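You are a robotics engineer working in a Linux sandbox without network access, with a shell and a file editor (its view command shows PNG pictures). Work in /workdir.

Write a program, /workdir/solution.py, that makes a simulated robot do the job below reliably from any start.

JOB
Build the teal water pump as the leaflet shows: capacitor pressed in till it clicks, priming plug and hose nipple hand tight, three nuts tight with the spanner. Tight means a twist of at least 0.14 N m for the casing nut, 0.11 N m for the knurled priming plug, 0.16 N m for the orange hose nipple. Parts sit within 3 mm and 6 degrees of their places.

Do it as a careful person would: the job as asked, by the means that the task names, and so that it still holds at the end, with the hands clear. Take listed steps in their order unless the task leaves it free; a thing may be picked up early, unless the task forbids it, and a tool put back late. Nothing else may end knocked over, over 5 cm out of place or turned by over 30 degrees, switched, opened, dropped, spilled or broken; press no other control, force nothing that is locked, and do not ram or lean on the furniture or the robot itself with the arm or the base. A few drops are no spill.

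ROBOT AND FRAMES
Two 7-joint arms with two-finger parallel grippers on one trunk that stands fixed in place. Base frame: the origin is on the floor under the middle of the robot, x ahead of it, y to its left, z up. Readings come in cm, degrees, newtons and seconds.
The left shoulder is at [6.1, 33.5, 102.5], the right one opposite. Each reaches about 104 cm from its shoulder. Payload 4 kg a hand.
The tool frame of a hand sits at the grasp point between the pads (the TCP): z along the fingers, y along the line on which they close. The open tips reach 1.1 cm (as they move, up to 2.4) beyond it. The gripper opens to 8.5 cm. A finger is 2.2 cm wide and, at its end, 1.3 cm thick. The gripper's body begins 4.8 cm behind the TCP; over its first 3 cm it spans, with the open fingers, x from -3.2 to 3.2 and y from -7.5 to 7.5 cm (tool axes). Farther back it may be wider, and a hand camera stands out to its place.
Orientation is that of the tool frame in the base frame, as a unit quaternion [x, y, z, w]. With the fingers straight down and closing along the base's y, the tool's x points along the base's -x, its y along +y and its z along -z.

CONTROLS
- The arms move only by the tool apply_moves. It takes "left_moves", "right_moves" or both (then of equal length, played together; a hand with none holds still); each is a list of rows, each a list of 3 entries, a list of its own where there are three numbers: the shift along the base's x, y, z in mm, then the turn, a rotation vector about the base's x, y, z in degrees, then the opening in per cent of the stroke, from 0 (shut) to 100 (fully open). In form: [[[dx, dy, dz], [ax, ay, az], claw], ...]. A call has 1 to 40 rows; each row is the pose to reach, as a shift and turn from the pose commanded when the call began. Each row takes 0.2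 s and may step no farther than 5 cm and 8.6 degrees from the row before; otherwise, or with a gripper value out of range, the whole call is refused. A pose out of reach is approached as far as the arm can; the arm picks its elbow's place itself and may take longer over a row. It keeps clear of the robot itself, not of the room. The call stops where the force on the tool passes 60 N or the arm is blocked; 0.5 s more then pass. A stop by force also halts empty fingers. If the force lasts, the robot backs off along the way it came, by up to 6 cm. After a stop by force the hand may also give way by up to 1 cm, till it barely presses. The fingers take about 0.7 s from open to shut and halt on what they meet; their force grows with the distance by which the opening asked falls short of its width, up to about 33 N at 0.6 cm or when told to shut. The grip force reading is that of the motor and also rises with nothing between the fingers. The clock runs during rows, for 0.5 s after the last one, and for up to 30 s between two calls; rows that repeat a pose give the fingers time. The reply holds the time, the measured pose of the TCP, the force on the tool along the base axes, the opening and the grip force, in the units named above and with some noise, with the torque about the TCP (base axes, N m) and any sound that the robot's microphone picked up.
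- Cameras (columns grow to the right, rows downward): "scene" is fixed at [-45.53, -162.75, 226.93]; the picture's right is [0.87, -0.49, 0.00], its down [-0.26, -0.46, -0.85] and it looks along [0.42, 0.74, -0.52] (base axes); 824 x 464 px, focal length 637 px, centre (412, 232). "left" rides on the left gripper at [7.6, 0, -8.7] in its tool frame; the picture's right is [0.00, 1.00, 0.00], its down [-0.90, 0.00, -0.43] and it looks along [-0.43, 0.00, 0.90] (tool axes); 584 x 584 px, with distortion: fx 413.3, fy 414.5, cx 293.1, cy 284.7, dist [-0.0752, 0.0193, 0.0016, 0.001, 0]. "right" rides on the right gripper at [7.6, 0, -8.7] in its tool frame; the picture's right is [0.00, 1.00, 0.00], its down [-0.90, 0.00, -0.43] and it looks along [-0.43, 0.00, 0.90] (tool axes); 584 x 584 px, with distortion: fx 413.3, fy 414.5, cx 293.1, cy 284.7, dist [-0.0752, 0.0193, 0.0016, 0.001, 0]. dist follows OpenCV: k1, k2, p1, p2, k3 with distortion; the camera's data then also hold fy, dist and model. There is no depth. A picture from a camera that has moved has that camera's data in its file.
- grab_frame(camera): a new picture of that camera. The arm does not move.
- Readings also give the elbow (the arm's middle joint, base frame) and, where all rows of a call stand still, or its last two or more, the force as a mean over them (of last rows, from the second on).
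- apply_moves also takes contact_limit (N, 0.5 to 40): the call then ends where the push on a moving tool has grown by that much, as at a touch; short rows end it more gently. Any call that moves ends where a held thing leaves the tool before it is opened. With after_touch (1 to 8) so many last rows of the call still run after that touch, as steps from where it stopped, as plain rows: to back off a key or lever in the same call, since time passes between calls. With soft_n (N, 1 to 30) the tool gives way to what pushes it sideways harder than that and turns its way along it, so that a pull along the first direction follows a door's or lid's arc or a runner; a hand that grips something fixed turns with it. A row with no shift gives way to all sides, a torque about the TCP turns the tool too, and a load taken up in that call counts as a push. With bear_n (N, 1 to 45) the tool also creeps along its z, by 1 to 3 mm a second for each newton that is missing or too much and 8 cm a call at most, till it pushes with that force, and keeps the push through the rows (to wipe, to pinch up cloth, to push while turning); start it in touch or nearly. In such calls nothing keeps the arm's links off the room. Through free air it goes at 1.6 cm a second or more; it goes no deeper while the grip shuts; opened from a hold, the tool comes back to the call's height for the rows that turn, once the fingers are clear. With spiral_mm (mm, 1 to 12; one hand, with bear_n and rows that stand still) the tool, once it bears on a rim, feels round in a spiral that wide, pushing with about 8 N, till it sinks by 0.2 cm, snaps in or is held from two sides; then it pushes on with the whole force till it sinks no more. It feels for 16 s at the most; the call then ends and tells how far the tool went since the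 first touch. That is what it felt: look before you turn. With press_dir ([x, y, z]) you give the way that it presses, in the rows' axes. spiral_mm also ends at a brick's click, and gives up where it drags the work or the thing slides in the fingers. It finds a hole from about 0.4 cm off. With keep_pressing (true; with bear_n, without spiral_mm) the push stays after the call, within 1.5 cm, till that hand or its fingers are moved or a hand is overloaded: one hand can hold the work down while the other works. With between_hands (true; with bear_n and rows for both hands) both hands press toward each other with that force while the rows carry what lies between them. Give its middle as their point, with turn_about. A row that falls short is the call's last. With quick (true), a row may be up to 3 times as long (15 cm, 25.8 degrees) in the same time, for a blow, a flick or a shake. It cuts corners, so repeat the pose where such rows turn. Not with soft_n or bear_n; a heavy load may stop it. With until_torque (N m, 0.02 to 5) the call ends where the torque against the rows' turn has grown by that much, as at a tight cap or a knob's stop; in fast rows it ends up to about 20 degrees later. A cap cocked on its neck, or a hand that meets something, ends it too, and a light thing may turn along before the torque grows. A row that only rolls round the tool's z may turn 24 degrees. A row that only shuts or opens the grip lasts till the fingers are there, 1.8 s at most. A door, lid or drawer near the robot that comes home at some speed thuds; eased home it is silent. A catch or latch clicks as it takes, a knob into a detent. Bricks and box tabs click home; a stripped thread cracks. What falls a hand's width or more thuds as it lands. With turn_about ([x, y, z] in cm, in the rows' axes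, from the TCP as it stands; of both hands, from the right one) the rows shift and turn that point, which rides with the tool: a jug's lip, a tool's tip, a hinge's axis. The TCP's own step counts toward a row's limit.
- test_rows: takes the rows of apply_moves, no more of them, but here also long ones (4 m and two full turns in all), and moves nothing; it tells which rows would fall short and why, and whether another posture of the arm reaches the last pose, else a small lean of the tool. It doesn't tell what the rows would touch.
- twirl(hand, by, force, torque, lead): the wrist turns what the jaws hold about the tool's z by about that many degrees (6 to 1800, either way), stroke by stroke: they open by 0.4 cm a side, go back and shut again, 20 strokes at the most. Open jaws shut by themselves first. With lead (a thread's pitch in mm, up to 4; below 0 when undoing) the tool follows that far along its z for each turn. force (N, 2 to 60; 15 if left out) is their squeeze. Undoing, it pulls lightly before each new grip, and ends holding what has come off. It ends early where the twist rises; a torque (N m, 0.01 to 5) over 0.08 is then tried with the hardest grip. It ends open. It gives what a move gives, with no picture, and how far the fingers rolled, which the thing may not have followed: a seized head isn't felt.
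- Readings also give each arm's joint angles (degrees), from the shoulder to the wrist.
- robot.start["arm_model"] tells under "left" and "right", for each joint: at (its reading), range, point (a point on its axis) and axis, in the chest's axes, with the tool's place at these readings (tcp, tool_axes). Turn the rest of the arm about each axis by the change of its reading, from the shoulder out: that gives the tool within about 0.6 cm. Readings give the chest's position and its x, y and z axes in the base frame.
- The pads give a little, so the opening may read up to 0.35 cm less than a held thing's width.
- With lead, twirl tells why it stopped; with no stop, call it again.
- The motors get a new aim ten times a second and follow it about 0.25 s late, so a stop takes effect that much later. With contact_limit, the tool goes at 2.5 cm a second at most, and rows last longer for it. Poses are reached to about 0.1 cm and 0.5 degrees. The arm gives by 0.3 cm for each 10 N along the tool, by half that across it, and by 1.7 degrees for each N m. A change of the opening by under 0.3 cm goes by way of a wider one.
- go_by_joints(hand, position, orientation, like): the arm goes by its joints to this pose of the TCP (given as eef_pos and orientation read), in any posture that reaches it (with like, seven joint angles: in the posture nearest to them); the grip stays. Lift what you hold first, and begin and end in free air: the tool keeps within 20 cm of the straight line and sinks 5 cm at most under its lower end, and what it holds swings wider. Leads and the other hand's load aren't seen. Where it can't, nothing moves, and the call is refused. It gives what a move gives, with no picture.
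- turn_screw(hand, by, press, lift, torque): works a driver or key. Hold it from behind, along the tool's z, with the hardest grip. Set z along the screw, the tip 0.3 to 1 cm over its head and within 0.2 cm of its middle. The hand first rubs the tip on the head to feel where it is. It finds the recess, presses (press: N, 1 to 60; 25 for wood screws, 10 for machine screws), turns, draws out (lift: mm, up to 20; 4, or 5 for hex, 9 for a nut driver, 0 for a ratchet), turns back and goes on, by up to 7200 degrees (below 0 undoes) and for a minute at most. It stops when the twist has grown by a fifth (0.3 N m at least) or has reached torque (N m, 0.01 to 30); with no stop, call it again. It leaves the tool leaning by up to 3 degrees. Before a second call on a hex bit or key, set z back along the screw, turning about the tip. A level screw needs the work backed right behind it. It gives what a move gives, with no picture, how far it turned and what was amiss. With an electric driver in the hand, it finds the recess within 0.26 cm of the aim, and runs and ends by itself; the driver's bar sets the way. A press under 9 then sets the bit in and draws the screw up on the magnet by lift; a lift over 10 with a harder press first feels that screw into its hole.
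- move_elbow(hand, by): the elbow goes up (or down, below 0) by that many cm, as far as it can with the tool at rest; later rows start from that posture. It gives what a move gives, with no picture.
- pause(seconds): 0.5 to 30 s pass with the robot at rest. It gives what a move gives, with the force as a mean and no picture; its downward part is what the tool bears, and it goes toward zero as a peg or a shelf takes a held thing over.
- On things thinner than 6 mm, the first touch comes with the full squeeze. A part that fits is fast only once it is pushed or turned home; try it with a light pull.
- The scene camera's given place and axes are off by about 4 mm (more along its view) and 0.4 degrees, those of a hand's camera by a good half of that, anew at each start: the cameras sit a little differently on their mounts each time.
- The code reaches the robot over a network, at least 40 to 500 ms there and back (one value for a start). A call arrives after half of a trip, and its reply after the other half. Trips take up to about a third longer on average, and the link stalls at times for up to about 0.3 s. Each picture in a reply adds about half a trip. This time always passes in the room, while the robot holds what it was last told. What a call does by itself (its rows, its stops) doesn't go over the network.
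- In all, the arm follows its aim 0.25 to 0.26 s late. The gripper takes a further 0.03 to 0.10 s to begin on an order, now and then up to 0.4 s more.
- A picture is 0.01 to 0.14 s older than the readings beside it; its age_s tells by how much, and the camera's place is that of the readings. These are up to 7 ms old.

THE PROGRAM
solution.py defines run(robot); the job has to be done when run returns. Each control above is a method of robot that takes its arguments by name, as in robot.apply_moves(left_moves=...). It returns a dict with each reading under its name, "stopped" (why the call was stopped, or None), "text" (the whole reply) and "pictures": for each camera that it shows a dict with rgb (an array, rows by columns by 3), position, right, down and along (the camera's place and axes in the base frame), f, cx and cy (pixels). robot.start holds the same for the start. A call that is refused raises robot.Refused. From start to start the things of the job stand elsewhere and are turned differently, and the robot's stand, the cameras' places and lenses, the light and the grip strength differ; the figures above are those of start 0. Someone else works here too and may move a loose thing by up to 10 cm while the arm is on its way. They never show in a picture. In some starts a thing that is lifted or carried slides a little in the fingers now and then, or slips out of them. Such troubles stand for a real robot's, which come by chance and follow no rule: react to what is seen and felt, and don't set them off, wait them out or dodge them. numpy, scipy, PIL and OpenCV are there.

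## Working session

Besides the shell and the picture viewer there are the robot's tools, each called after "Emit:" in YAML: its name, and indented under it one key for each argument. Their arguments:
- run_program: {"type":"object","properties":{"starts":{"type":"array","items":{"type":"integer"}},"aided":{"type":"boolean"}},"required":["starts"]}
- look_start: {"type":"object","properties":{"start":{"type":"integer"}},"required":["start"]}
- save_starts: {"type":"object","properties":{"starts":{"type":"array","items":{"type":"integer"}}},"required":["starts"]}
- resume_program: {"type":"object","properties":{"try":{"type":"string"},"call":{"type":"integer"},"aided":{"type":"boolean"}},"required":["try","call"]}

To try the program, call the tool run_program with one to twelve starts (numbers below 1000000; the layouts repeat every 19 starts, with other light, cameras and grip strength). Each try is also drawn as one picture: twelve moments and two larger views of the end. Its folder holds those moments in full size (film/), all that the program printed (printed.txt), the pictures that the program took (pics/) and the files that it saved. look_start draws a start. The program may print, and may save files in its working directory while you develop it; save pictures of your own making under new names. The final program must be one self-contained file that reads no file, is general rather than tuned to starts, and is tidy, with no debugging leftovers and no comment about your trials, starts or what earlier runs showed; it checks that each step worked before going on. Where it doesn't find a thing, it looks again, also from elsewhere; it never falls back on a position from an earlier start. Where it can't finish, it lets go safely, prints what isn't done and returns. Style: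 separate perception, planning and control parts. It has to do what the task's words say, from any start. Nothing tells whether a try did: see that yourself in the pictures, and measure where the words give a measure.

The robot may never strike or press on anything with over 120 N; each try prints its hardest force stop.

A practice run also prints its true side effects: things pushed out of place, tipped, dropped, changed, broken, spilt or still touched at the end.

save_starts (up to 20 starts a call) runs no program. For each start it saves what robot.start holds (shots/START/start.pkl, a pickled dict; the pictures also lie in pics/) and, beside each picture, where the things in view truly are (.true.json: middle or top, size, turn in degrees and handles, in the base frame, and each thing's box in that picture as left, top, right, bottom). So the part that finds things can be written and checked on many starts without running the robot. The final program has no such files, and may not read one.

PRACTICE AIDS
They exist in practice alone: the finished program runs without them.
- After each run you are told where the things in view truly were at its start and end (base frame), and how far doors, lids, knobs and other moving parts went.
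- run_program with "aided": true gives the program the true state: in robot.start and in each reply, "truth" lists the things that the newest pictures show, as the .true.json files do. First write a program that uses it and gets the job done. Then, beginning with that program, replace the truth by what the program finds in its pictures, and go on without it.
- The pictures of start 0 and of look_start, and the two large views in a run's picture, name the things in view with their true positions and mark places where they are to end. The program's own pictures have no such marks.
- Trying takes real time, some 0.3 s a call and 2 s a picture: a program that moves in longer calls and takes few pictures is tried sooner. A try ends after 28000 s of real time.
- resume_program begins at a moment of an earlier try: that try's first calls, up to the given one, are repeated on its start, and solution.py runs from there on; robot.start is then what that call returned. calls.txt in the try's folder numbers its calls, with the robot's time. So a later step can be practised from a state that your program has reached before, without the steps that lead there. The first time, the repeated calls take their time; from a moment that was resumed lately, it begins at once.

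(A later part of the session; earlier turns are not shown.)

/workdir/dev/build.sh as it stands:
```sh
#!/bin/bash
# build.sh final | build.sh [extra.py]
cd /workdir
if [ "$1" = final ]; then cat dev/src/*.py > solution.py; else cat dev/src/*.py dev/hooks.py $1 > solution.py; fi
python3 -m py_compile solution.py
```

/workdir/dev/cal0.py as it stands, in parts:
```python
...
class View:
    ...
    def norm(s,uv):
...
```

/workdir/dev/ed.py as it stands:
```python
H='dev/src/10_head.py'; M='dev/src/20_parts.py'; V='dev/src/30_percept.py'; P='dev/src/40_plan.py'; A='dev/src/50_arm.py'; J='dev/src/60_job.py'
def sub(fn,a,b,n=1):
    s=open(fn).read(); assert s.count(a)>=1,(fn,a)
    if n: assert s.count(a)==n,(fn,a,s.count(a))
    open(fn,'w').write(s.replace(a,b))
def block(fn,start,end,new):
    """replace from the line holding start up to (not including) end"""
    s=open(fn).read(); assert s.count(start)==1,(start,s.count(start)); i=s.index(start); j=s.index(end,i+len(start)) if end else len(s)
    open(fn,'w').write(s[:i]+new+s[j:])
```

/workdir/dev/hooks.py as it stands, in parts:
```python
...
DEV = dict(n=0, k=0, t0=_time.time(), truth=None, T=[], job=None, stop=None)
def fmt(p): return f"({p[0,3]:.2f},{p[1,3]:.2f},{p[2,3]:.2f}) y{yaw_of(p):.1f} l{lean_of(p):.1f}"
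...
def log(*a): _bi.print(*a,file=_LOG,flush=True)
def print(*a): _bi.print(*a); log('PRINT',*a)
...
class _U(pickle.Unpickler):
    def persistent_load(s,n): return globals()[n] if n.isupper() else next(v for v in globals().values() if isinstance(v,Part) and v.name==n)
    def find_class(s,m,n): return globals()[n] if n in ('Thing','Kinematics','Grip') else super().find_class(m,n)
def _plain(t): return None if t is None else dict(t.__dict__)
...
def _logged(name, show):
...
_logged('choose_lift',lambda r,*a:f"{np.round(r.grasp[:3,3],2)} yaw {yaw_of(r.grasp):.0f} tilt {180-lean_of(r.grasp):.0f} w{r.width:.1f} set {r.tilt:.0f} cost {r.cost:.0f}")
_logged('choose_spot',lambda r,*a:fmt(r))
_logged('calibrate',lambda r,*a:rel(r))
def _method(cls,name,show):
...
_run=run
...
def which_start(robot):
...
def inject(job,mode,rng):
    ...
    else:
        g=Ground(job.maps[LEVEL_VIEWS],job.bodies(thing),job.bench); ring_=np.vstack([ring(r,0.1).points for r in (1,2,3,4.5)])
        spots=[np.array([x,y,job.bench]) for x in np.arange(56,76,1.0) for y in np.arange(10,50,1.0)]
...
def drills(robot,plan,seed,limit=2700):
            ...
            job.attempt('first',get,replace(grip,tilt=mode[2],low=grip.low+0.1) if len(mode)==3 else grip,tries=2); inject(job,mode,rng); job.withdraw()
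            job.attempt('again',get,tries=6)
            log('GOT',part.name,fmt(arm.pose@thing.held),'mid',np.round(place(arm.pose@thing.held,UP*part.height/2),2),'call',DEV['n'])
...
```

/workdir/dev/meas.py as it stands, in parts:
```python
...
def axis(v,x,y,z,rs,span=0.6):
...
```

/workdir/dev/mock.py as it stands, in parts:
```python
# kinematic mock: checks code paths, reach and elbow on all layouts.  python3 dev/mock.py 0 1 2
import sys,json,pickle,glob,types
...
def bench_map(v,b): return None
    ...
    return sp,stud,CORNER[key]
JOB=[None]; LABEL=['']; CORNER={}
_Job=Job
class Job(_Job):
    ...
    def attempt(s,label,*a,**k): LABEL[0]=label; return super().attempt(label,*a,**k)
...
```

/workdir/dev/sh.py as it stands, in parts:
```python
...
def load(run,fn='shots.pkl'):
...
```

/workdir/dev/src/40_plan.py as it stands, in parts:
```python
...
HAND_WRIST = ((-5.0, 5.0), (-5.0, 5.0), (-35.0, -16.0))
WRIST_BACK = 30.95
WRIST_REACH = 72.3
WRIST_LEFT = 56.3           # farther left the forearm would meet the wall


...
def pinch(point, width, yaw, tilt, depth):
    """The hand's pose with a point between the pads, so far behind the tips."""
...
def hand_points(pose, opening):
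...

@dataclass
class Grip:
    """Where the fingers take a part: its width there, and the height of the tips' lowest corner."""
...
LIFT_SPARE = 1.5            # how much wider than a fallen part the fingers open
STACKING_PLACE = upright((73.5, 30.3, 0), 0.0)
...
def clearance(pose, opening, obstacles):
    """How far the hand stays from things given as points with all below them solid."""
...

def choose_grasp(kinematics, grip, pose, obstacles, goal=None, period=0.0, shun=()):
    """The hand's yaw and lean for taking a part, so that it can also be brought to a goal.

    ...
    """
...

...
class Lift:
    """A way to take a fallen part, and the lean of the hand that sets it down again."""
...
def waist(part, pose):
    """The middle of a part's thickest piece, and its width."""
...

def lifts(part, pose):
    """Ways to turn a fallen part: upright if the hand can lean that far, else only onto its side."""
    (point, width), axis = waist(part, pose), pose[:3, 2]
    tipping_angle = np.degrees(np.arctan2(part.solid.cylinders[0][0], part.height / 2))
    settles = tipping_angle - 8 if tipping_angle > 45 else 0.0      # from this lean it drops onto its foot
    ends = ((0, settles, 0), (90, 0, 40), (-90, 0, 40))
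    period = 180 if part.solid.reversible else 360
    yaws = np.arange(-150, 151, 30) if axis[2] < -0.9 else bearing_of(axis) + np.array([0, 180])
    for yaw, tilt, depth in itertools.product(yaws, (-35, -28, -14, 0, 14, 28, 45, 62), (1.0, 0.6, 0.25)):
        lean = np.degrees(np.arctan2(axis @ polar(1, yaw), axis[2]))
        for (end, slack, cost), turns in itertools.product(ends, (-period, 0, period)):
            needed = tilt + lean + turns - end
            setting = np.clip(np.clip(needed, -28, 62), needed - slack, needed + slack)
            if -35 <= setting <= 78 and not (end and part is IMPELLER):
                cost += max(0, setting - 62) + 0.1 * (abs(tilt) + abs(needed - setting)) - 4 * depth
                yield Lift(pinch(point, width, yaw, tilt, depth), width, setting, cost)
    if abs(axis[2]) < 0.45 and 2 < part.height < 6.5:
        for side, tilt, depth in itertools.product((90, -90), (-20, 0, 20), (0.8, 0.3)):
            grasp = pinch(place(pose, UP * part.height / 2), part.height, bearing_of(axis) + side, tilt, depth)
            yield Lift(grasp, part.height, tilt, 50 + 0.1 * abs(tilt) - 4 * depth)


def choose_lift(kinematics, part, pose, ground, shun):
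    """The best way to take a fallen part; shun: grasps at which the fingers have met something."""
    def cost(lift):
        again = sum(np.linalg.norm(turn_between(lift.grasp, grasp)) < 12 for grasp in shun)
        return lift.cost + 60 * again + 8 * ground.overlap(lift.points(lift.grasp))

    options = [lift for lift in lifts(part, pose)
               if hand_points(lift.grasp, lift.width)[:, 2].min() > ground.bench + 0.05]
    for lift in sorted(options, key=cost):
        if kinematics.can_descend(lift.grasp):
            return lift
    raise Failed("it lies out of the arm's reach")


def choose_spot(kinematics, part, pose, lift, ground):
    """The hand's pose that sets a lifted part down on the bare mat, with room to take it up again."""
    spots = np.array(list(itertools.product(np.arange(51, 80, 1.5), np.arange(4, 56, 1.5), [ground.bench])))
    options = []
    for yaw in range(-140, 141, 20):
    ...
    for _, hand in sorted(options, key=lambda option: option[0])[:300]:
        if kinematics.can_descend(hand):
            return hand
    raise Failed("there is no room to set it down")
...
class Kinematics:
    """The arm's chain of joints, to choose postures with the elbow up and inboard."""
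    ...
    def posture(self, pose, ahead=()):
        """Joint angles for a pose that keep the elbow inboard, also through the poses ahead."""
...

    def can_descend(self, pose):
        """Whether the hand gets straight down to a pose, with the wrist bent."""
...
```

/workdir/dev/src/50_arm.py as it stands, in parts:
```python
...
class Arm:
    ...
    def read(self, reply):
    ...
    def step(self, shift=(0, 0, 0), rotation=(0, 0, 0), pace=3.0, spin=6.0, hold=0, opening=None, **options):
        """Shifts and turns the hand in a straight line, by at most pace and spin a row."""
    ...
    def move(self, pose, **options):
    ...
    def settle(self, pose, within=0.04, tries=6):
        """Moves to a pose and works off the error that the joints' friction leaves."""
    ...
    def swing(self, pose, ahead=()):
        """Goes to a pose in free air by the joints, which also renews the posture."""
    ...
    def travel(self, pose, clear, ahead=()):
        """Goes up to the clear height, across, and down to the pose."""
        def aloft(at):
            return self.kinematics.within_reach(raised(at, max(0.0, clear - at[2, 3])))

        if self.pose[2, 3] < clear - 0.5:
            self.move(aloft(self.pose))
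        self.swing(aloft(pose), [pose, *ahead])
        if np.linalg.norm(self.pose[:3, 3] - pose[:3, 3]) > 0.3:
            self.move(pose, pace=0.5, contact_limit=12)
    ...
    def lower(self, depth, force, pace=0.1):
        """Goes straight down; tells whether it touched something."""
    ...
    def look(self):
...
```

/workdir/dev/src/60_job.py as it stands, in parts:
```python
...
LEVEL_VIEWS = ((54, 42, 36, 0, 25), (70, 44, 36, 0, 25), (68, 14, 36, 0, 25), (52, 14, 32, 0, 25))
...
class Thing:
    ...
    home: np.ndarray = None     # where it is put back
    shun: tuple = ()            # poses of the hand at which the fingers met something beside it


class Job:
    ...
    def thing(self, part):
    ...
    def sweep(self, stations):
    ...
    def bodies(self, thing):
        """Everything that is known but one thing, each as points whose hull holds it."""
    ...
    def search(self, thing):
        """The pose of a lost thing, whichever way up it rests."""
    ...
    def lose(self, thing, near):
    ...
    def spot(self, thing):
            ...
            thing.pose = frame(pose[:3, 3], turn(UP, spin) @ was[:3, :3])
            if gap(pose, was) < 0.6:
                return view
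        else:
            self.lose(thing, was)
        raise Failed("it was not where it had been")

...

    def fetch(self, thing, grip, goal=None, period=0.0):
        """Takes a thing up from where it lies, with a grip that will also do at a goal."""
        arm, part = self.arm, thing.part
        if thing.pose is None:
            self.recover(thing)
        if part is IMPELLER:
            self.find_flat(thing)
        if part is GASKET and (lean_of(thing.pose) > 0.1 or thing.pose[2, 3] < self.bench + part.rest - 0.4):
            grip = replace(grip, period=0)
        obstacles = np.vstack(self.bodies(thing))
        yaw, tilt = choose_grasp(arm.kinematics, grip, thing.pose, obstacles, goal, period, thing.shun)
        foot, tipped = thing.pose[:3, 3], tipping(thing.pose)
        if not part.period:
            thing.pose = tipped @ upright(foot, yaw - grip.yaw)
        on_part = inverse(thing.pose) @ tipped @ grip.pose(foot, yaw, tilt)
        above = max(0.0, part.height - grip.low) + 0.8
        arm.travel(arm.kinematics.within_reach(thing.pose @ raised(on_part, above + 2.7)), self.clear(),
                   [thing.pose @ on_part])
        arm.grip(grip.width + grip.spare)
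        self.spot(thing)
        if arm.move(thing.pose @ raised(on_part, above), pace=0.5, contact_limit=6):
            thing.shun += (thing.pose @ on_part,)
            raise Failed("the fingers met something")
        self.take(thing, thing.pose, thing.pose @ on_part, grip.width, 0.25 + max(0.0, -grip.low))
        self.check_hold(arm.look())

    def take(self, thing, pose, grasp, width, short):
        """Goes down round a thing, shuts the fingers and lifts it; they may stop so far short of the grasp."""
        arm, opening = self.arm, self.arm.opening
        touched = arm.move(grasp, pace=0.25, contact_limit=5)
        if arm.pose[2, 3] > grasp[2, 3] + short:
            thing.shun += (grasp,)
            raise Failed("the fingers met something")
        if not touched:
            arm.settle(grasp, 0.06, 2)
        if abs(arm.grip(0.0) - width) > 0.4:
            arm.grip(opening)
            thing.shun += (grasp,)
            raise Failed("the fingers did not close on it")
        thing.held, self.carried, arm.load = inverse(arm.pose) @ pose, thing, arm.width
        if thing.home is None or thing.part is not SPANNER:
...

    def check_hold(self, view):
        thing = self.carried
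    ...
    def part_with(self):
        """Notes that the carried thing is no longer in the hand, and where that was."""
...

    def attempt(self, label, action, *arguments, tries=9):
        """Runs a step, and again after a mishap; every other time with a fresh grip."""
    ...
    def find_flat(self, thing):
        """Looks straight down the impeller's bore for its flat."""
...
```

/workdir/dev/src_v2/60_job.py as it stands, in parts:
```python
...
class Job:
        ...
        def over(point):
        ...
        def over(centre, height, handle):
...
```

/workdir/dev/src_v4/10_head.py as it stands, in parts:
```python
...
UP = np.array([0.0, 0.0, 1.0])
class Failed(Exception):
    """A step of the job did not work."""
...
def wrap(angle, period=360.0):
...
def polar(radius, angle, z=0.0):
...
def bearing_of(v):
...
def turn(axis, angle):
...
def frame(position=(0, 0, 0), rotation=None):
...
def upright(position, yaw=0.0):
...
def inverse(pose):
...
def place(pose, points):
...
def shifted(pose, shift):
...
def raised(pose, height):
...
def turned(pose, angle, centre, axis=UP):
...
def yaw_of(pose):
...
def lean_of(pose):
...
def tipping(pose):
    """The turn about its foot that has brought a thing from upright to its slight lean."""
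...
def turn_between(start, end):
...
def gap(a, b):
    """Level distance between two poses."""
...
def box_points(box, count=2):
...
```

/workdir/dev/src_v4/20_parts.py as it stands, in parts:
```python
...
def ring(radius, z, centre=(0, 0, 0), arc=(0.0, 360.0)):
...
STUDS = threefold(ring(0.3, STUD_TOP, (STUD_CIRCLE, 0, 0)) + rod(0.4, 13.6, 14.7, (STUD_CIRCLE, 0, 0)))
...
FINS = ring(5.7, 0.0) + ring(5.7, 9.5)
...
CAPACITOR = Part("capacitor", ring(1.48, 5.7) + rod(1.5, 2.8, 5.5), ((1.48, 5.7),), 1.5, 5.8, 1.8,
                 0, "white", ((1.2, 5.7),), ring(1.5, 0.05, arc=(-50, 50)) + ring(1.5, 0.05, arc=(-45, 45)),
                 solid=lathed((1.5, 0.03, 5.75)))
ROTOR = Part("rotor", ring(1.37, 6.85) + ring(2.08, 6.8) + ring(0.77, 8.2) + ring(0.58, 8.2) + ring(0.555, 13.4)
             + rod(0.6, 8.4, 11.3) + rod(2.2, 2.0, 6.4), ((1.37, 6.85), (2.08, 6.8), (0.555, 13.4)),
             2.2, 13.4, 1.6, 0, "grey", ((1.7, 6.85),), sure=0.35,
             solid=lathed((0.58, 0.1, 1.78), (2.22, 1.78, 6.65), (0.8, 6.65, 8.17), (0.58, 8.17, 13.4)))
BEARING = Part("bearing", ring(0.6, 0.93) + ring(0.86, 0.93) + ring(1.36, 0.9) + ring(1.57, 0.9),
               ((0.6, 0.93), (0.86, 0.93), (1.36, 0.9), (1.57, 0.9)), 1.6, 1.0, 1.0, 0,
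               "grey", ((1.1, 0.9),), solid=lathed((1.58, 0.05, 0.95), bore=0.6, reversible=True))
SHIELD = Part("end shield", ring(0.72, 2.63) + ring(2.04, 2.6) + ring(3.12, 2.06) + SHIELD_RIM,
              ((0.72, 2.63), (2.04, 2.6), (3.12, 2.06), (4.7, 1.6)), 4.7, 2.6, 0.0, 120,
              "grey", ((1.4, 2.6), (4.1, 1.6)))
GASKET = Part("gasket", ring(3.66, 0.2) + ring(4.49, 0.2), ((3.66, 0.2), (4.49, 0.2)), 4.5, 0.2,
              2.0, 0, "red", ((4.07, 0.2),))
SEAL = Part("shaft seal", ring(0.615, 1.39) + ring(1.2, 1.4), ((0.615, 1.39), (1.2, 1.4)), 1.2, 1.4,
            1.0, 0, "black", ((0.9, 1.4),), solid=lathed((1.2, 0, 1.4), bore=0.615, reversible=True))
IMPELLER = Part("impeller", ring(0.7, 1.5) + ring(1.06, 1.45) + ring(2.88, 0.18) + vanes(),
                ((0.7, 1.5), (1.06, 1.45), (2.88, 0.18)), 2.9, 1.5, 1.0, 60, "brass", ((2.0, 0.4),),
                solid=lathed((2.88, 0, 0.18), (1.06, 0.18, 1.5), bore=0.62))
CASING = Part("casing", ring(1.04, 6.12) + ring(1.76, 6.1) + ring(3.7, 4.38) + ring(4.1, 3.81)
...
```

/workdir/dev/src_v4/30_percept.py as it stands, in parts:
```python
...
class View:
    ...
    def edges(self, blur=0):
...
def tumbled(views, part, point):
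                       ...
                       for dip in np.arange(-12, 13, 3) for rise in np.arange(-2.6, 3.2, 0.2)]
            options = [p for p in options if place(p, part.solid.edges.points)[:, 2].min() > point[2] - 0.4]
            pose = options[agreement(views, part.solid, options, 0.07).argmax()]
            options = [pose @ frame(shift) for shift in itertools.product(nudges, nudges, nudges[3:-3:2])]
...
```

```bash
cd /workdir; cat > /tmp/e3.py <<'EOF'
exec(open('dev/ed.py').read())
sub(V,'''            options = [p for p in options if place(p, part.solid.edges.points)[:, 2].min() > point[2] - 0.4]
''','''            options = [p for p in options if place(p, part.solid.edges.points)[:, 2].min() > point[2] - 0.4] or [pose]
''')
# walls
sub(P,'''WRIST_LEFT = 56.3           # farther left the forearm would meet the wall
''','''WRIST_LIMIT = ((37.0, 51.0), (45.0, 56.3))      # x, and the y beyond which the forearm meets door frame or wall
''')
block(P,'    def can_descend(self, pose):','\x00' and None,'''    def can_descend(self, pose, clear):
        """Whether the hand gets down to a pose from the clear height, with the wrist bent."""
        above = raised(pose, 4)
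        angles = self.posture(self.aloft(above, clear), [above, pose]) if self.reaches(above) else None
        return angles is not None and abs(angles[5]) > 15 and abs(angles[6]) < 165

    def aloft(self, pose, clear):
        return self.within_reach(raised(pose, max(0.0, clear - pose[2, 3])))

    def reaches(self, pose):
        wrist = place(pose, [0, 0, -WRIST_BACK])
        return np.linalg.norm(wrist - self.shoulder) < WRIST_REACH and wrist[1] < np.interp(wrist[0], *WRIST_LIMIT)

    def heading(self, point):
        return bearing_of(point - self.shoulder)

    def within_reach(self, pose):
        """The pose, drawn off the wall and toward the shoulder on its level as far as needed."""
        for _ in range(200):
            wrist = place(pose, [0, 0, -WRIST_BACK])
            pose = shifted(pose, [0, min(0.0, np.interp(wrist[0], *WRIST_LIMIT) - 0.01 - wrist[1]), 0])
            if self.reaches(pose):
                break
            pose = shifted(pose, polar(-0.2, self.heading(wrist)))
        return pose

''')
sub(A,'''        def aloft(at):
            return self.kinematics.within_reach(raised(at, max(0.0, clear - at[2, 3])))

        if self.pose[2, 3] < clear - 0.5:
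            self.move(aloft(self.pose))
        self.swing(aloft(pose), [pose, *ahead])
''','''        if self.pose[2, 3] < clear - 0.5:
            self.move(self.kinematics.aloft(self.pose, clear))
        self.swing(self.kinematics.aloft(pose, clear), [pose, *ahead])
''')
block(P,'def choose_grasp(','@dataclass\nclass Lift','''def choose_grasp(kinematics, grip, pose, obstacles, goal=None, period=0.0, shun=(), ground=None):
    """The hand's yaw and lean for taking a part, so that it can also be brought to a goal.

    shun: grasps that have failed.
    ground: what stands round a part that is not on its holder.
    """
    foot, opening, options = pose[:3, 3], grip.width + grip.spare, []
    heading = kinematics.heading(foot) if period else max(0.0, kinematics.heading(foot))
    for lean in (0, 6, 12, 20):
        tilt, yaws = grip.tilt + lean, grip.yaws(pose)
        levels = [grip.pose(foot, yaw, tilt) for yaw in yaws]
        hands = np.array([hand_points(tipping(pose) @ level, opening) for level in levels])
        overlaps = ground.overlap(hands) if ground else np.zeros(len(yaws))
        for yaw, level, hand, overlap in zip(yaws, levels, hands, overlaps - overlaps.min()):
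            grasp = tipping(pose) @ level
            poses = [raised(grasp, 4)]
            cost = 2000 * (lean + overlap) + wrap(yaw - heading * bool(tilt)) ** 2
            cost += 2e4 * (hand_points(level, opening)[:, 2].min() - hand[:, 2].min())
            if goal is not None and period:
                carried = upright(goal[:3, 3], yaw_of(pose) + wrap(yaw_of(goal) - yaw_of(pose), period))
                poses.append(raised(carried @ inverse(pose) @ grasp, 3))
                cost += yaw_of(poses[1]) ** 2
            if all(kinematics.reaches(p) and abs(yaw_of(p)) < 125 for p in poses):
                cost += 1e5 * max(0.0, 0.6 - clearance(grasp, opening, obstacles))
                cost += 5e4 * sum(abs(wrap(yaw - yaw_of(other), 180)) < 25 for other in shun)
                options.append((cost, yaw, tilt))
        if options and min(options)[0] < 2000 * (lean + 6):
            break
    if not options:
        raise Failed("it lies out of the arm's reach")
    return min(options)[1:]


class Ground:
    """How high things stand on the bench: the holders, the known things, and the walls."""

    def __init__(self, maps, earlier, bodies, bench):
        def shows(test, pictures):
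            return np.any([test(image) & clear for image, clear in pictures], 0)

        holders = ~shows(is_mat, maps) & (~shows(is_mat, earlier) | shows(is_wood, maps))
        heights = 1.5 * cv2.medianBlur(holders.astype(np.uint8), 5)
        for points in bodies:
            hull = cv2.convexHull(self.cells(points)[:, ::-1].astype(np.int32))
            patch = cv2.fillConvexPoly(np.zeros_like(heights), hull, points[:, 2].max() - bench)
            heights = np.maximum(heights, cv2.dilate(patch, np.ones((7, 7))))
        heights[MAP_XS > 88.0] = heights[:, MAP_YS > 60.0] = 99.0
        self.bench, self.tops = bench, bench + heights

    @staticmethod
    def cells(points):
        cells = np.round((points[..., :2] - [MAP_XS[0], MAP_YS[0]]) / MAP_STEP).astype(int)
        return np.clip(cells, 0, [len(MAP_XS) - 1, len(MAP_YS) - 1])

    def overlap(self, points):
        """How deep points reach into things, summed."""
        cells = self.cells(points)
        return np.clip(self.tops[cells[..., 0], cells[..., 1]] + 0.1 - points[..., 2], 0, 2).sum(-1)


''')
block(P,'def lifts(part, pose):','def choose_spot(','''def lifts(part, pose):
    """Ways to turn a fallen part: upright if the hand can lean that far, else only onto its side."""
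    (point, width), axis = waist(part, pose), pose[:3, 2]
    tipping_angle = np.degrees(np.arctan2(part.solid.cylinders[0][0], part.height / 2))
    settles = tipping_angle - 8 if tipping_angle > 45 else 0.0      # from this lean it drops onto its foot
    ends = ((0, settles, 0), (90, 0, 40), (-90, 0, 40))
    period = 180 if part.solid.reversible else 360
    yaws = np.arange(-150, 151, 30) if axis[2] < -0.9 else bearing_of(axis) + np.array([0, 180])
    rolls = (0, -12, 12, -22, 22) if abs(axis[2]) < 0.45 else (0,)
    for yaw, tilt, depth in itertools.product(yaws, (-35, -28, -14, 0, 14, 28, 45, 62), (1.0, 0.6, 0.25)):
        lean = np.degrees(np.arctan2(axis @ polar(1, yaw), axis[2]))
        for (end, slack, cost), turns, roll in itertools.product(ends, (-period, 0, period), rolls):
            needed = tilt + lean + turns - end
            setting = np.clip(np.clip(needed, -28, 62), needed - slack, needed + slack)
            if -35 <= setting <= 78 and not (end and part is IMPELLER):
                cost += max(0, setting - 62) + 0.1 * (abs(tilt) + abs(needed - setting)) + 0.6 * abs(roll) - 4 * depth
                yield Lift(turned(pinch(point, width, yaw, tilt, depth), roll, point, axis), width, setting, cost)
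    if abs(axis[2]) < 0.45 and 2 < part.height < 6.5:
        for side, tilt, depth in itertools.product((90, -90), (-20, 0, 20, 40), (0.8, 0.3)):
            grasp = pinch(place(pose, UP * part.height / 2), part.height, bearing_of(axis) + side, tilt, depth)
            yield Lift(grasp, part.height, tilt, 50 + 0.1 * abs(tilt) - 4 * depth)


def choose_lift(kinematics, part, pose, ground, shun, clear):
    """The best way to take a fallen part; shun: grasps that have failed."""
    def cost(lift):
        again = sum(np.linalg.norm(turn_between(lift.grasp, grasp)) < 13 for grasp in shun)
        return lift.cost + 1000 * again + 8 * ground.overlap(lift.points(lift.grasp))

    options = [lift for lift in lifts(part, pose)
               if all(hand_points(lift.grasp, lift.width + spare)[:, 2].min() > ground.bench + 0.05
                      for spare in (0, LIFT_SPARE))]
    for lift in sorted(options, key=cost):
        if kinematics.can_descend(lift.grasp, clear):
            return lift
    raise Failed("it lies out of the arm's reach")


def choose_drag(kinematics, part, pose, ground, clear):
    """The pose of the shut fingers on top of a part that can't be taken, and a shift that draws it into the open."""
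    body = place(pose, part.solid.edges.points if part.solid else part.body)
    middle = waist(part, pose)[0] if part.solid else pose[:3, 3]
    foot, top = np.r_[middle[:2], body[:, 2].min()], np.ptp(body[:, 2])
    room = np.vstack([ring(part.radius + margin, 0.2).points for margin in (1.0, 2.5, 4.0)]) + foot
    lengths = (4.0, 8.0) if foot[2] < ground.bench + 0.6 else (4.0,)
    options = []
    for yaw, tilt in itertools.product(range(-120, 121, 30), (15, 35, 60)):
        hand = Grip(0.0, top, tilt, 0.0, offset=(0.8 * np.cos(np.radians(tilt)), 0)).pose(foot, yaw)
        swept = np.vstack([hand_points(hand, 0.0), place(hand, box_points(HAND_WRIST, 5)), body + 0.3 * UP])
        for length, direction in itertools.product(lengths, range(0, 360, 20)):
            shift = polar(length, direction)
            plumb = pinch(foot + shift + 6 * UP, 0.0, 0.0, 0.0, 0.0)
            cost = sum(ground.overlap(swept + share * shift) for share in (0, 0.15, 0.4, 0.7, 1))
            cost += 0.5 * ground.overlap(room + shift) + 12 * gap(plumb, kinematics.within_reach(plumb))
            if kinematics.reaches(shifted(hand, shift)) and foot[0] + shift[0] > 52:
                options.append((cost + 0.2 * tilt + 0.03 * abs(yaw) + length, hand, shift))
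    for _, hand, shift in sorted(options, key=lambda option: option[0])[:300]:
        if kinematics.can_descend(hand, clear):
            return hand, shift
    raise Failed("it lies out of the arm's reach")


''')
sub(P,'def choose_spot(kinematics, part, pose, lift, ground):','def choose_spot(kinematics, part, pose, lift, ground, clear):')
sub(P,'''        if kinematics.can_descend(hand):
''','''        if kinematics.can_descend(hand, clear):
''')
sub(J,'''    shun: tuple = ()            # poses of the hand at which the fingers met something beside it
''','''    ground: Ground = None       # what stands round it, once it has gone astray
    shun: tuple = ()            # grasps that have been tried on it in vain where it lies
    misses: int = 0             # tries at it since it was last held or drawn out
''')
block(J,'    def fetch(self, thing','    def check_hold(','''    def fetch(self, thing, grip, goal=None, period=0.0):
        """Takes a thing up from where it lies, with a grip that will also do at a goal."""
        arm, part = self.arm, thing.part
        if thing.pose is not None and thing.stuck():
            self.draw_out(thing, thing.pose)
        if thing.pose is None:
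            self.recover(thing)
        if part is IMPELLER:
            self.find_flat(thing)
        if part is GASKET and thing.ground:
            grip = replace(grip, period=0)
        thing.misses += 1
        obstacles = np.vstack(self.bodies(thing))
        yaw, tilt = choose_grasp(arm.kinematics, grip, thing.pose, obstacles, goal, period, thing.shun, thing.ground)
        foot, tipped = thing.pose[:3, 3], tipping(thing.pose)
        if not part.period:
            thing.pose = tipped @ upright(foot, yaw - grip.yaw)
        on_part = inverse(thing.pose) @ tipped @ grip.pose(foot, yaw, tilt)
        above = max(0.0, part.height - grip.low) + 0.8
        thing.shun += (thing.pose @ on_part,)
        arm.grip(grip.width + grip.spare)
        arm.travel(arm.kinematics.within_reach(thing.pose @ raised(on_part, above + 2.7)), self.clear(),
                   [thing.pose @ on_part])
        self.spot(thing)
        if arm.move(thing.pose @ raised(on_part, above), pace=0.5, contact_limit=6):
            raise Failed("the fingers met something")
        self.take(thing, thing.pose, thing.pose @ on_part, grip.width, 0.25 + max(0.0, -grip.low))
        self.check_hold(arm.look())

    def take(self, thing, pose, grasp, width, short):
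        """Goes down round a thing, shuts the fingers and lifts it; they may stop so far short of the grasp."""
        arm, opening = self.arm, self.arm.opening
        touched = arm.move(grasp, pace=0.25, contact_limit=5)
        if arm.pose[2, 3] > grasp[2, 3] + short:
            raise Failed("the fingers met something")
        if not touched:
            arm.settle(grasp, 0.06, 2)
        if abs(arm.grip(0.0) - width) > 0.4:
            arm.grip(opening)
            raise Failed("the fingers did not close on it")
        thing.held, self.carried, arm.load = inverse(arm.pose) @ pose, thing, arm.width
        if thing.home is None or thing.part is not SPANNER:
            thing.home = pose
        arm.step(UP * 3.0, pace=1.0)
        thing.shun, thing.misses = (), 0

    def recover(self, thing):
        """Finds a lost thing, and stands it up again if it has fallen over."""
        for _ in range(6):
            pose = self.search(thing)
            maps = [bench_map(view, self.bench) for view in self.sweep(LEVEL_VIEWS)]
            thing.ground = Ground(maps, self.maps[LEVEL_VIEWS], self.bodies(thing), self.bench)
            if lean_of(pose) < LEANING or thing.part.solid is None:
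                thing.pose = pose
                return
            self.lose(thing, frame(waist(thing.part, pose)[0]))
            if thing.stuck():
                self.draw_out(thing, pose)
            else:
                self.turn_over(thing, pose)
        raise Failed("it doesn't stay upright")

    def turn_over(self, thing, pose):
        """Takes a fallen part and sets it down upright, or at least so that it can be stood up next."""
        arm, part = self.arm, thing.part
        clear = self.clear(3.0 + part.height / 2)
        thing.misses += 1
        lift = choose_lift(arm.kinematics, part, pose, thing.ground, thing.shun, clear)
        thing.shun += (lift.grasp,)
        spot = choose_spot(arm.kinematics, part, pose, lift, thing.ground, clear)
        arm.grip(lift.width + LIFT_SPARE)
        arm.travel(raised(lift.grasp, 4.0), clear, [lift.grasp])
        self.take(thing, pose, lift.grasp, lift.width, 0.5)
        arm.travel(raised(spot, 4.0), clear, [spot])
        arm.settle(raised(spot, 1.2), 0.1, 2)
        arm.lower(2.0, 3, 0.08)
        self.part_with()
        arm.grip(lift.width + LIFT_SPARE)
        arm.step(UP * 4.0, pace=0.5)

    def draw_out(self, thing, pose):
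        """Bears on a part with the shut fingers and draws it to where there is room to take it."""
        arm, thing.misses = self.arm, 0
        hand, shift = choose_drag(arm.kinematics, thing.part, pose, thing.ground, self.clear())
        arm.grip(0.0)
        arm.travel(raised(hand, 4.0), self.clear(), [hand, shifted(hand, shift)])
        if not arm.lower(5.5, 4, 0.2):
            raise Failed("the fingers did not find it")
        arm.step(-UP * 0.25)
        start = arm.pose
        arm.step(shift, pace=0.4, contact_limit=20)
        self.lose(thing, shifted(pose @ frame(UP * min(thing.part.height / 2, 4.2)), (arm.pose - start)[:3, 3]))
        arm.step(UP * 3.0, pace=0.5)

''')
sub(J,'''    misses: int = 0             # tries at it since it was last held or drawn out
''','''    misses: int = 0             # tries at it since it was last held or drawn out

    def stuck(self):
        """Whether it has gone astray to where the fingers don't get round it."""
        return self.ground is not None and self.misses >= 3 and self.part not in (GASKET, SPANNER)
''')
sub(J,'*arguments, tries=9):','*arguments, tries=14):')
sub('dev/hooks.py',"g=Ground(job.maps[LEVEL_VIEWS],job.bodies(thing),job.bench)","g=Ground(job.maps[LEVEL_VIEWS],job.maps[LEVEL_VIEWS],job.bodies(thing),job.bench)")
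sub('dev/hooks.py',"_logged('choose_spot',lambda r,*a:fmt(r))","_logged('choose_spot',lambda r,*a:fmt(r))\n_logged('choose_drag',lambda r,*a:f'{fmt(r[0])} shift {np.round(r[1],1)}')")
sub('dev/hooks.py',"('Thing','Kinematics','Grip')","('Thing','Kinematics','Grip','Ground')")
sub('dev/hooks.py',"job.attempt('again',get,tries=6)","job.attempt('again',get,tries=9)")
EOF
python3 /tmp/e3.py; dev/build.sh final; tail -50 dev/src/40_plan.py; cat dev/cases.py | head -40
```

```text
                return angles
            angles = np.clip(angles + step, self.range[:, 0] + 2, self.range[:, 1] - 2)
        return None

    def elbow_swing(self, angles, poses):
        """How far the elbow gets outboard of the shoulder while the tool goes through the poses."""
        here, points, _ = self.forward(angles)
        widest = points[3, 1]
        for pose in poses:
            count = 1 + int(np.linalg.norm(turn_between(here, pose)) / 5 + np.linalg.norm((pose - here)[:3, 3]) / 2)
            for k in range(count):
                angles = angles + self.correction(angles, between(here, pose, (k + 1) / count), 1)[0]
            here = pose
            widest = max(widest, self.forward(angles)[1][3, 1])
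        return widest - self.shoulder[1]

    def posture(self, pose, ahead=()):
        """Joint angles for a pose that keep the elbow inboard, also through the poses ahead."""
        for swivel in range(10, 80, 10):
            angles = self.solve(pose, swivel)
            if angles is not None and self.elbow_swing(angles, ahead) < 3.0:
                return angles
        return None

    def can_descend(self, pose, clear):
        """Whether the hand gets down to a pose from the clear height, with the wrist bent."""
        above = raised(pose, 4)
        angles = self.posture(self.aloft(above, clear), [above, pose]) if self.reaches(above) else None
        return angles is not None and abs(angles[5]) > 15 and abs(angles[6]) < 165

    def aloft(self, pose, clear):
        return self.within_reach(raised(pose, max(0.0, clear - pose[2, 3])))

    def reaches(self, pose):
        wrist = place(pose, [0, 0, -WRIST_BACK])
        return np.linalg.norm(wrist - self.shoulder) < WRIST_REACH and wrist[1] < np.interp(wrist[0], *WRIST_LIMIT)

    def heading(self, point):
        return bearing_of(point - self.shoulder)

    def within_reach(self, pose):
        """The pose, drawn off the wall and toward the shoulder on its level as far as needed."""
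        for _ in range(200):
            wrist = place(pose, [0, 0, -WRIST_BACK])
            pose = shifted(pose, [0, min(0.0, np.interp(wrist[0], *WRIST_LIMIT) - 0.01 - wrist[1]), 0])
            if self.reaches(pose):
                break
            pose = shifted(pose, polar(-0.2, self.heading(wrist)))
        return pose

exec(open('/workdir/dev/pt.py').read())
import re
PN=dict(capacitor=CAPACITOR,rotor=ROTOR,plug=PLUG,nipple=NIPPLE,nut=NUT,impeller=IMPELLER,bearing=BEARING,seal=SEAL,shield=SHIELD,gasket=GASKET,spanner=SPANNER,casing=CASING)
def cases(names,starts=(0,2,3,5,7,9,12,13,15,16,17)):
    for k in starts:
        S=load(f'028_start{k}'); m=S[-1]['mount']
        for l in open(f'/workdir/runs/028_start{k}/log.txt'):
            g=re.search(r'DROP (\w+) .* now (\[.*?\]) yaw (\S+) tilt (\d+) .* pic (\d+)',l)
            if g and g[1] in names:
                i=int(g[5]); c=np.array(eval(g[2]))
                V=[mkview(p,m) for p in S[i:i+3] if p['width']>8 and p['tcp'][2]>87]
                V=[v for v in V if sample(v.clear,v.project(c[None]))[0,0]>.5]
                if V: yield k,i,PN[g[1]],c,int(g[4]),V,S
```

```bash
cd /workdir; cat > /tmp/e4.py <<'EOF'
exec(open('dev/ed.py').read())
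sub(J,'''            if gap(pose, was) < 0.6:
                return view
        else:
''','''            if gap(pose, was) < 0.6:
                return view
            thing.shun = ()
        else:
''')
sub('dev/mock.py',"JOB=[None]","""_cg=choose_grasp
def choose_grasp(k,g,p,*a):
    r=_cg(k,g,p,*a)
    if r[1]!=g.tilt: print('lean',LABEL[0],r,end='; ')
    return r
JOB=[None]""")
EOF
python3 /tmp/e4.py; dev/build.sh final
cat > /tmp/t1.py <<'EOF'
exec(open('/workdir/dev/pt.py').read())
st=pickle.load(open('shots/2/start.pkl','rb')); kin=Kinematics(st['arm_model']['left'],np.array(st['chest position']))
maps={k:[(i.astype(np.float32),c) for i,c in v] for k,v in pickle.load(open('runs/029_start2/maps.pkl','rb')).items()}
pump=STACKING_PLACE@frame(UP*74)
bodies=[place(pump,(FINS+STUDS).points)]
g=Ground(maps[LEVEL_VIEWS],maps[LEVEL_VIEWS],bodies,74.0)
cv2.imwrite('/tmp/a.png',np.clip((g.tops-74)*80,0,255).astype(np.uint8)[::-1,::-1])
rng=np.random.default_rng(0)
for part in (CAPACITOR,NIPPLE,PLUG,ROTOR,NUT):
  for _ in range(5):
    xy=rng.uniform([52,4],[85,56]); yaw=rng.uniform(0,360); r=max(part.solid.cylinders)[0]
    z=g.tops[tuple(g.cells(np.r_[xy,0]))]
    if z>77: continue
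    pose=frame(np.r_[xy,z+r],turn(UP,yaw)@turn([1,0,0],90)); pose=shifted(pose,-pose[:3,2]*part.height/2)
    clear=74+15+1.5+3+part.height/2
    t=time.time(); s=f"{part.name} {np.round(xy)} z{z-74:.1f} ax{bearing_of(pose[:3,2]):.0f}: "
    try:
        l=choose_lift(kin,part,pose,g,(),clear); s+=f"lift yaw {yaw_of(l.grasp):.0f} tilt {180-lean_of(l.grasp):.0f} set {l.tilt:.0f} cost {l.cost:.0f} ov {g.overlap(l.points(l.grasp)):.0f} t{time.time()-t:.0f}"
        sp=choose_spot(kin,part,pose,l,g,clear); s+=f" spot {fmt(sp)}"
    except Failed as e: s+=str(e)
    s+=f" t{time.time()-t:.0f}"; t=time.time()
    try:
        h,sh=choose_drag(kin,part,pose,g,93); s+=f" | drag yaw {yaw_of(h):.0f} tilt {180-lean_of(h):.0f} {np.round(sh[:2])}"
    except Failed as e: s+=str(e)
    print(s,f"t{time.time()-t:.0f}",flush=True)
EOF
(python3 dev/mock.py 0 2 5 7 8 9 10 11 > /tmp/m1.txt 2>&1 &) ; python3 /tmp/t1.py; cat /tmp/m1.txt
```

```text
Traceback (most recent call last):
  File "/tmp/t1.py", line 3, in <module>
    maps={k:[(i.astype(np.float32),c) for i,c in v] for k,v in pickle.load(open('runs/029_start2/maps.pkl','rb')).items()}
                                                                           ~~~~^^^^^^^^^^^^^^^^^^^^^^^^^^^^^^^^^
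FileNotFoundError: [Errno 2] No such file or directory: 'runs/029_start2/maps.pkl'
```

```bash
cd /workdir; ls runs | tail -30; ls runs/029_start2; find runs -name maps.pkl | head; df -h /workdir | tail -1
```

```text
027_start13
027_start14
027_start3
027_start4
027_start6
027_start7
027_start8
028_start0
028_start12
028_start13
028_start15
028_start16
028_start17
028_start2
028_start3
028_start5
028_start7
028_start9
029_start1
029_start10
029_start12
029_start13
029_start15
029_start2
029_start3
029_start4
029_start5
029_start6
029_start7
029_start9
calls.txt
ck
film.png
log.txt
printed.txt
shots.pkl
solution.py
runs/029_start4/maps.pkl
runs/029_start6/maps.pkl
runs/029_start3/maps.pkl
runs/029_start1/maps.pkl
runs/029_start7/maps.pkl
runs/029_start13/maps.pkl
/dev/vda        252G  2.2G   80G   3% /
```

```bash
cd /workdir; sed -i 's/029_start2/029_start3/' /tmp/t1.py; python3 /tmp/t1.py; cat /tmp/m1.txt
```

```text
capacitor [73. 18.] z0.0 ax-75: lift yaw 15 tilt 40 set 40 cost 51 ov 0 t1 spot (63.80,22.24,76.38) yaw -20.0 lean 140.0 t4 | drag yaw 0 tilt 15 [4. 1.] t2
capacitor [53. 46.] z0.0 ax-121: lift yaw -115 tilt 30 set 62 cost 9 ov 1 t1 spot (64.24,52.86,77.86) yaw 20.0 lean 118.0 t4 | drag yaw 30 tilt 15 [1. 8.] t2
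capacitor [72. 42.] z1.5 ax106: lift yaw 106 tilt 14 set 76 cost 11 ov 0 t2 spot (63.17,20.50,77.19) yaw 0.0 lean 104.0 t5 | drag yaw 0 tilt 15 [4. 0.] t1
capacitor [83. 46.] z0.0 ax-89: lift yaw 1 tilt 40 set 40 cost 51 ov 0 t2 spot (63.80,23.74,76.38) yaw -20.0 lean 140.0 t5 | drag yaw 0 tilt 35 [-2. -3.] t6
capacitor [80.  6.] z1.5 ax173: lift yaw -7 tilt 62 set -28 cost 2 ov 0 t4 spot (56.14,20.50,78.07) yaw 0.0 lean 152.0 t11 | drag yaw 0 tilt 35 [-4.  1.] t3
hose nipple [58. 49.] z1.5 ax105: lift yaw 105 tilt 0 set -0 cost 36 ov 0 t2 spot (58.50,20.50,76.97) yaw 0.0 lean 180.0 t5 | drag yaw 0 tilt 15 [4. 0.] t1
hose nipple [62. 26.] z0.0 ax-80: lift yaw -86 tilt 30 set 62 cost 9 ov 0 t1 spot (61.15,20.50,76.54) yaw 0.0 lean 118.0 t5 | drag yaw 0 tilt 15 [ 2. -3.] t2
hose nipple [56. 39.] z1.5 ax143: lift yaw 143 tilt 28 set 62 cost -1 ov 0 t2 spot (55.81,17.50,76.19) yaw 0.0 lean 118.0 t5 | drag yaw 0 tilt 15 [4. 0.] t1
hose nipple [72. 24.] z0.0 ax-91: lift yaw -83 tilt 37 set 55 cost 10 ov 42 t1 spot (71.78,19.00,76.76) yaw 0.0 lean 125.0 t5 | drag yaw 60 tilt 60 [ 1. -8.] t2
hose nipple [84. 40.] z0.0 ax144: lift yaw 144 tilt 28 set 62 cost 2 ov 0 t1 spot (61.15,20.50,76.54) yaw 0.0 lean 118.0 t5 | drag yaw -30 tilt 35 [-8.  3.] t6
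priming plug [68. 50.] z1.5 ax-114: lift yaw -114 tilt 28 set 62 cost 2 ov 0 t2 spot (61.08,20.50,76.50) yaw 0.0 lean 118.0 t4 | drag yaw 0 tilt 15 [4. 0.] t1
priming plug [64. 34.] z0.0 ax26: lift yaw -154 tilt 35 set -35 cost 42 ov 1 t1 spot (53.46,21.20,76.84) yaw -40.0 lean 145.0 t8 | drag yaw 0 tilt 35 [-1. -8.] t2
priming plug [72. 22.] z0.0 ax51: lift yaw -129 tilt 35 set -35 cost 42 ov 0 t1 spot (60.62,20.92,76.84) yaw -60.0 lean 145.0 t11 | drag yaw 60 tilt 35 [ 3. -3.] t2
rotor [81. 16.] z0.0 ax134: lift yaw -46 tilt 28 set 28 cost 42 ov 0 t1 spot (78.80,16.91,77.94) yaw 40.0 lean 152.0 t4 | drag yaw 0 tilt 35 [-8.  3.] t6
rotor [55. 47.] z1.5 ax-167: lift yaw 13 tilt 62 set -28 cost 2 ov 0 t6 spot (54.53,22.19,79.18) yaw 20.0 lean 152.0 t18 | drag yaw 0 tilt 15 [4. 0.] t1
rotor [60. 50.] z1.5 ax-69: lift yaw -69 tilt 28 set 62 cost -1 ov 0 t1 spot (55.94,22.00,78.68) yaw 0.0 lean 118.0 t5 | drag yaw 0 tilt 15 [4. 0.] t1
rotor [63. 12.] z0.0 ax72: lift yaw 72 tilt 28 set 62 cost 2 ov 0 t1 spot (56.78,19.00,79.03) yaw 0.0 lean 118.0 t4 | drag yaw 0 tilt 15 [-4.  7.] t2
rotor [78. 16.] z0.0 ax-71: lift yaw -66 tilt 26 set 76 cost 28 ov 0 t1 spot (73.11,17.50,78.59) yaw 0.0 lean 104.0 t4 | drag yaw 0 tilt 15 [-4. -1.] t2
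nut [65. 14.] z0.0 ax-57: lift yaw -57 tilt 0 set 62 cost 2 ov 20 t1 spot (61.06,20.50,75.62) yaw 0.0 lean 118.0 t3 | drag yaw 0 tilt 15 [-4.  7.] t1
nut [71. 20.] z0.0 ax152: lift yaw 152 tilt 0 set 62 cost 2 ov 12 t1 spot (61.06,20.50,75.62) yaw 0.0 lean 118.0 t4 | drag yaw 0 tilt 15 [4. 0.] t2
nut [59. 53.] z1.5 ax41: lift yaw 41 tilt 14 set 62 cost 5 ov 0 t4 spot (61.06,20.50,75.71) yaw 0.0 lean 118.0 t6 | drag yaw 0 tilt 15 [4. 0.] t1
nut [55. 37.] z1.5 ax-116: lift yaw -116 tilt 14 set 62 cost 2 ov 0 t3 spot (61.06,20.50,75.50) yaw 0.0 lean 118.0 t6 | drag yaw 0 tilt 15 [4. 0.] t1
nut [67. 54.] z0.0 ax90: lift yaw -90 tilt 14 set 62 cost 2 ov 0 t1 spot (61.06,20.50,75.50) yaw 0.0 lean 118.0 t4 | drag yaw 30 tilt 35 [-3.  3.] t1
start 0 15: The pump is built.
   calls 623 rows 3375 elbow 38.1 wrist (np.float64(55.3), 'fitting the casing') stretch (72.2, 'running down nut 3') [24.0, 24.0, 24.0, 3.0, 3.0] cpu 48
start 2 15: running down nut 3: it was not where it had been
The pump is built.
   calls 629 rows 3418 elbow 38.2 wrist (np.float64(55.3), 'fitting the casing') stretch (72.3, 'tightening nut 2') [24.0, 24.0, 24.0, 3.0, 3.0] cpu 48
start 5 15: The pump is built.
   calls 638 rows 3447 elbow 38.2 wrist (np.float64(55.3), 'fitting the casing') stretch (72.3, 'going over the nuts again') [24.0, 24.0, 24.0, 3.0, 3.0] cpu 46
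start 7 15: The pump is built.
   calls 626 rows 3382 elbow 38.2 wrist (np.float64(55.3), 'fitting the casing') stretch (72.3, 'running down nut 3') [24.0, 24.0, 24.0, 3.0, 3.0] cpu 37
```

```bash
cd /workdir; cat > dev/e.py <<'EOF'
T=(62,8); FL=(70,8,-28)
PLANS={
 2:[(ROTOR,'rise'),(GASKET,'transit'),(SHIELD,'rise'),(CAPACITOR,'rise'),(PLUG,'rise'),(NIPPLE,'transit'),(IMPELLER,'rise'),(CASING,'rise'),(SEAL,'rise')],
 5:[(GASKET,'rise'),(ROTOR,'transit'),(CAPACITOR,'transit'),(NIPPLE,'rise'),(SHIELD,'transit'),(PLUG,'transit'),(CASING,'rise'),(IMPELLER,'transit'),(BEARING,'rise')],
 9:[(ROTOR,'rise'),(GASKET,'rise'),(PLUG,'rise'),(CAPACITOR,'rise'),(IMPELLER,'rise'),(NIPPLE,'rise'),(SHIELD,'rise'),(CASING,'transit'),(NUT,'rise')],
 10:[(CAPACITOR,'rise'),(ROTOR,'rise'),(NIPPLE,'rise'),(GASKET,'rise'),(IMPELLER,'rise'),(PLUG,'rise'),(CASING,'rise'),(SHIELD,'rise'),(NUT,'transit')],
}
def body(robot):
    k=which_start(robot); log('START',k)
    if k in PLANS: drills(robot,PLANS[k],k,3000)
    else: _run(robot)
DEV['body']=body
EOF
sleep 100; cat /tmp/m1.txt | tail -8; dev/build.sh dev/e.py; cp -r dev/src dev/src_v5
```

```text
start 7 15: The pump is built.
   calls 626 rows 3382 elbow 38.2 wrist (np.float64(55.3), 'fitting the casing') stretch (72.3, 'running down nut 3') [24.0, 24.0, 24.0, 3.0, 3.0] cpu 37
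start 8 15: The pump is built.
   calls 611 rows 3321 elbow 38.2 wrist (np.float64(55.3), 'fitting the casing') stretch (72.2, 'fitting the casing') [24.0, 24.0, 24.0, 3.0, 3.0] cpu 35
start 9 15: The pump is built.
   calls 614 rows 3317 elbow 38.2 wrist (np.float64(55.3), 'fitting the casing') stretch (72.2, 'running down nut 3') [24.0, 24.0, 24.0, 3.0, 3.0] cpu 34
start 10 15: The pump is built.
   calls 614 rows 3328 elbow 38.2 wrist (np.float64(55.3), 'fitting the casing') stretch (72.3, 'running down nut 3') [24.0, 24.0, 24.0, 3.0, 3.0] cpu 30
```

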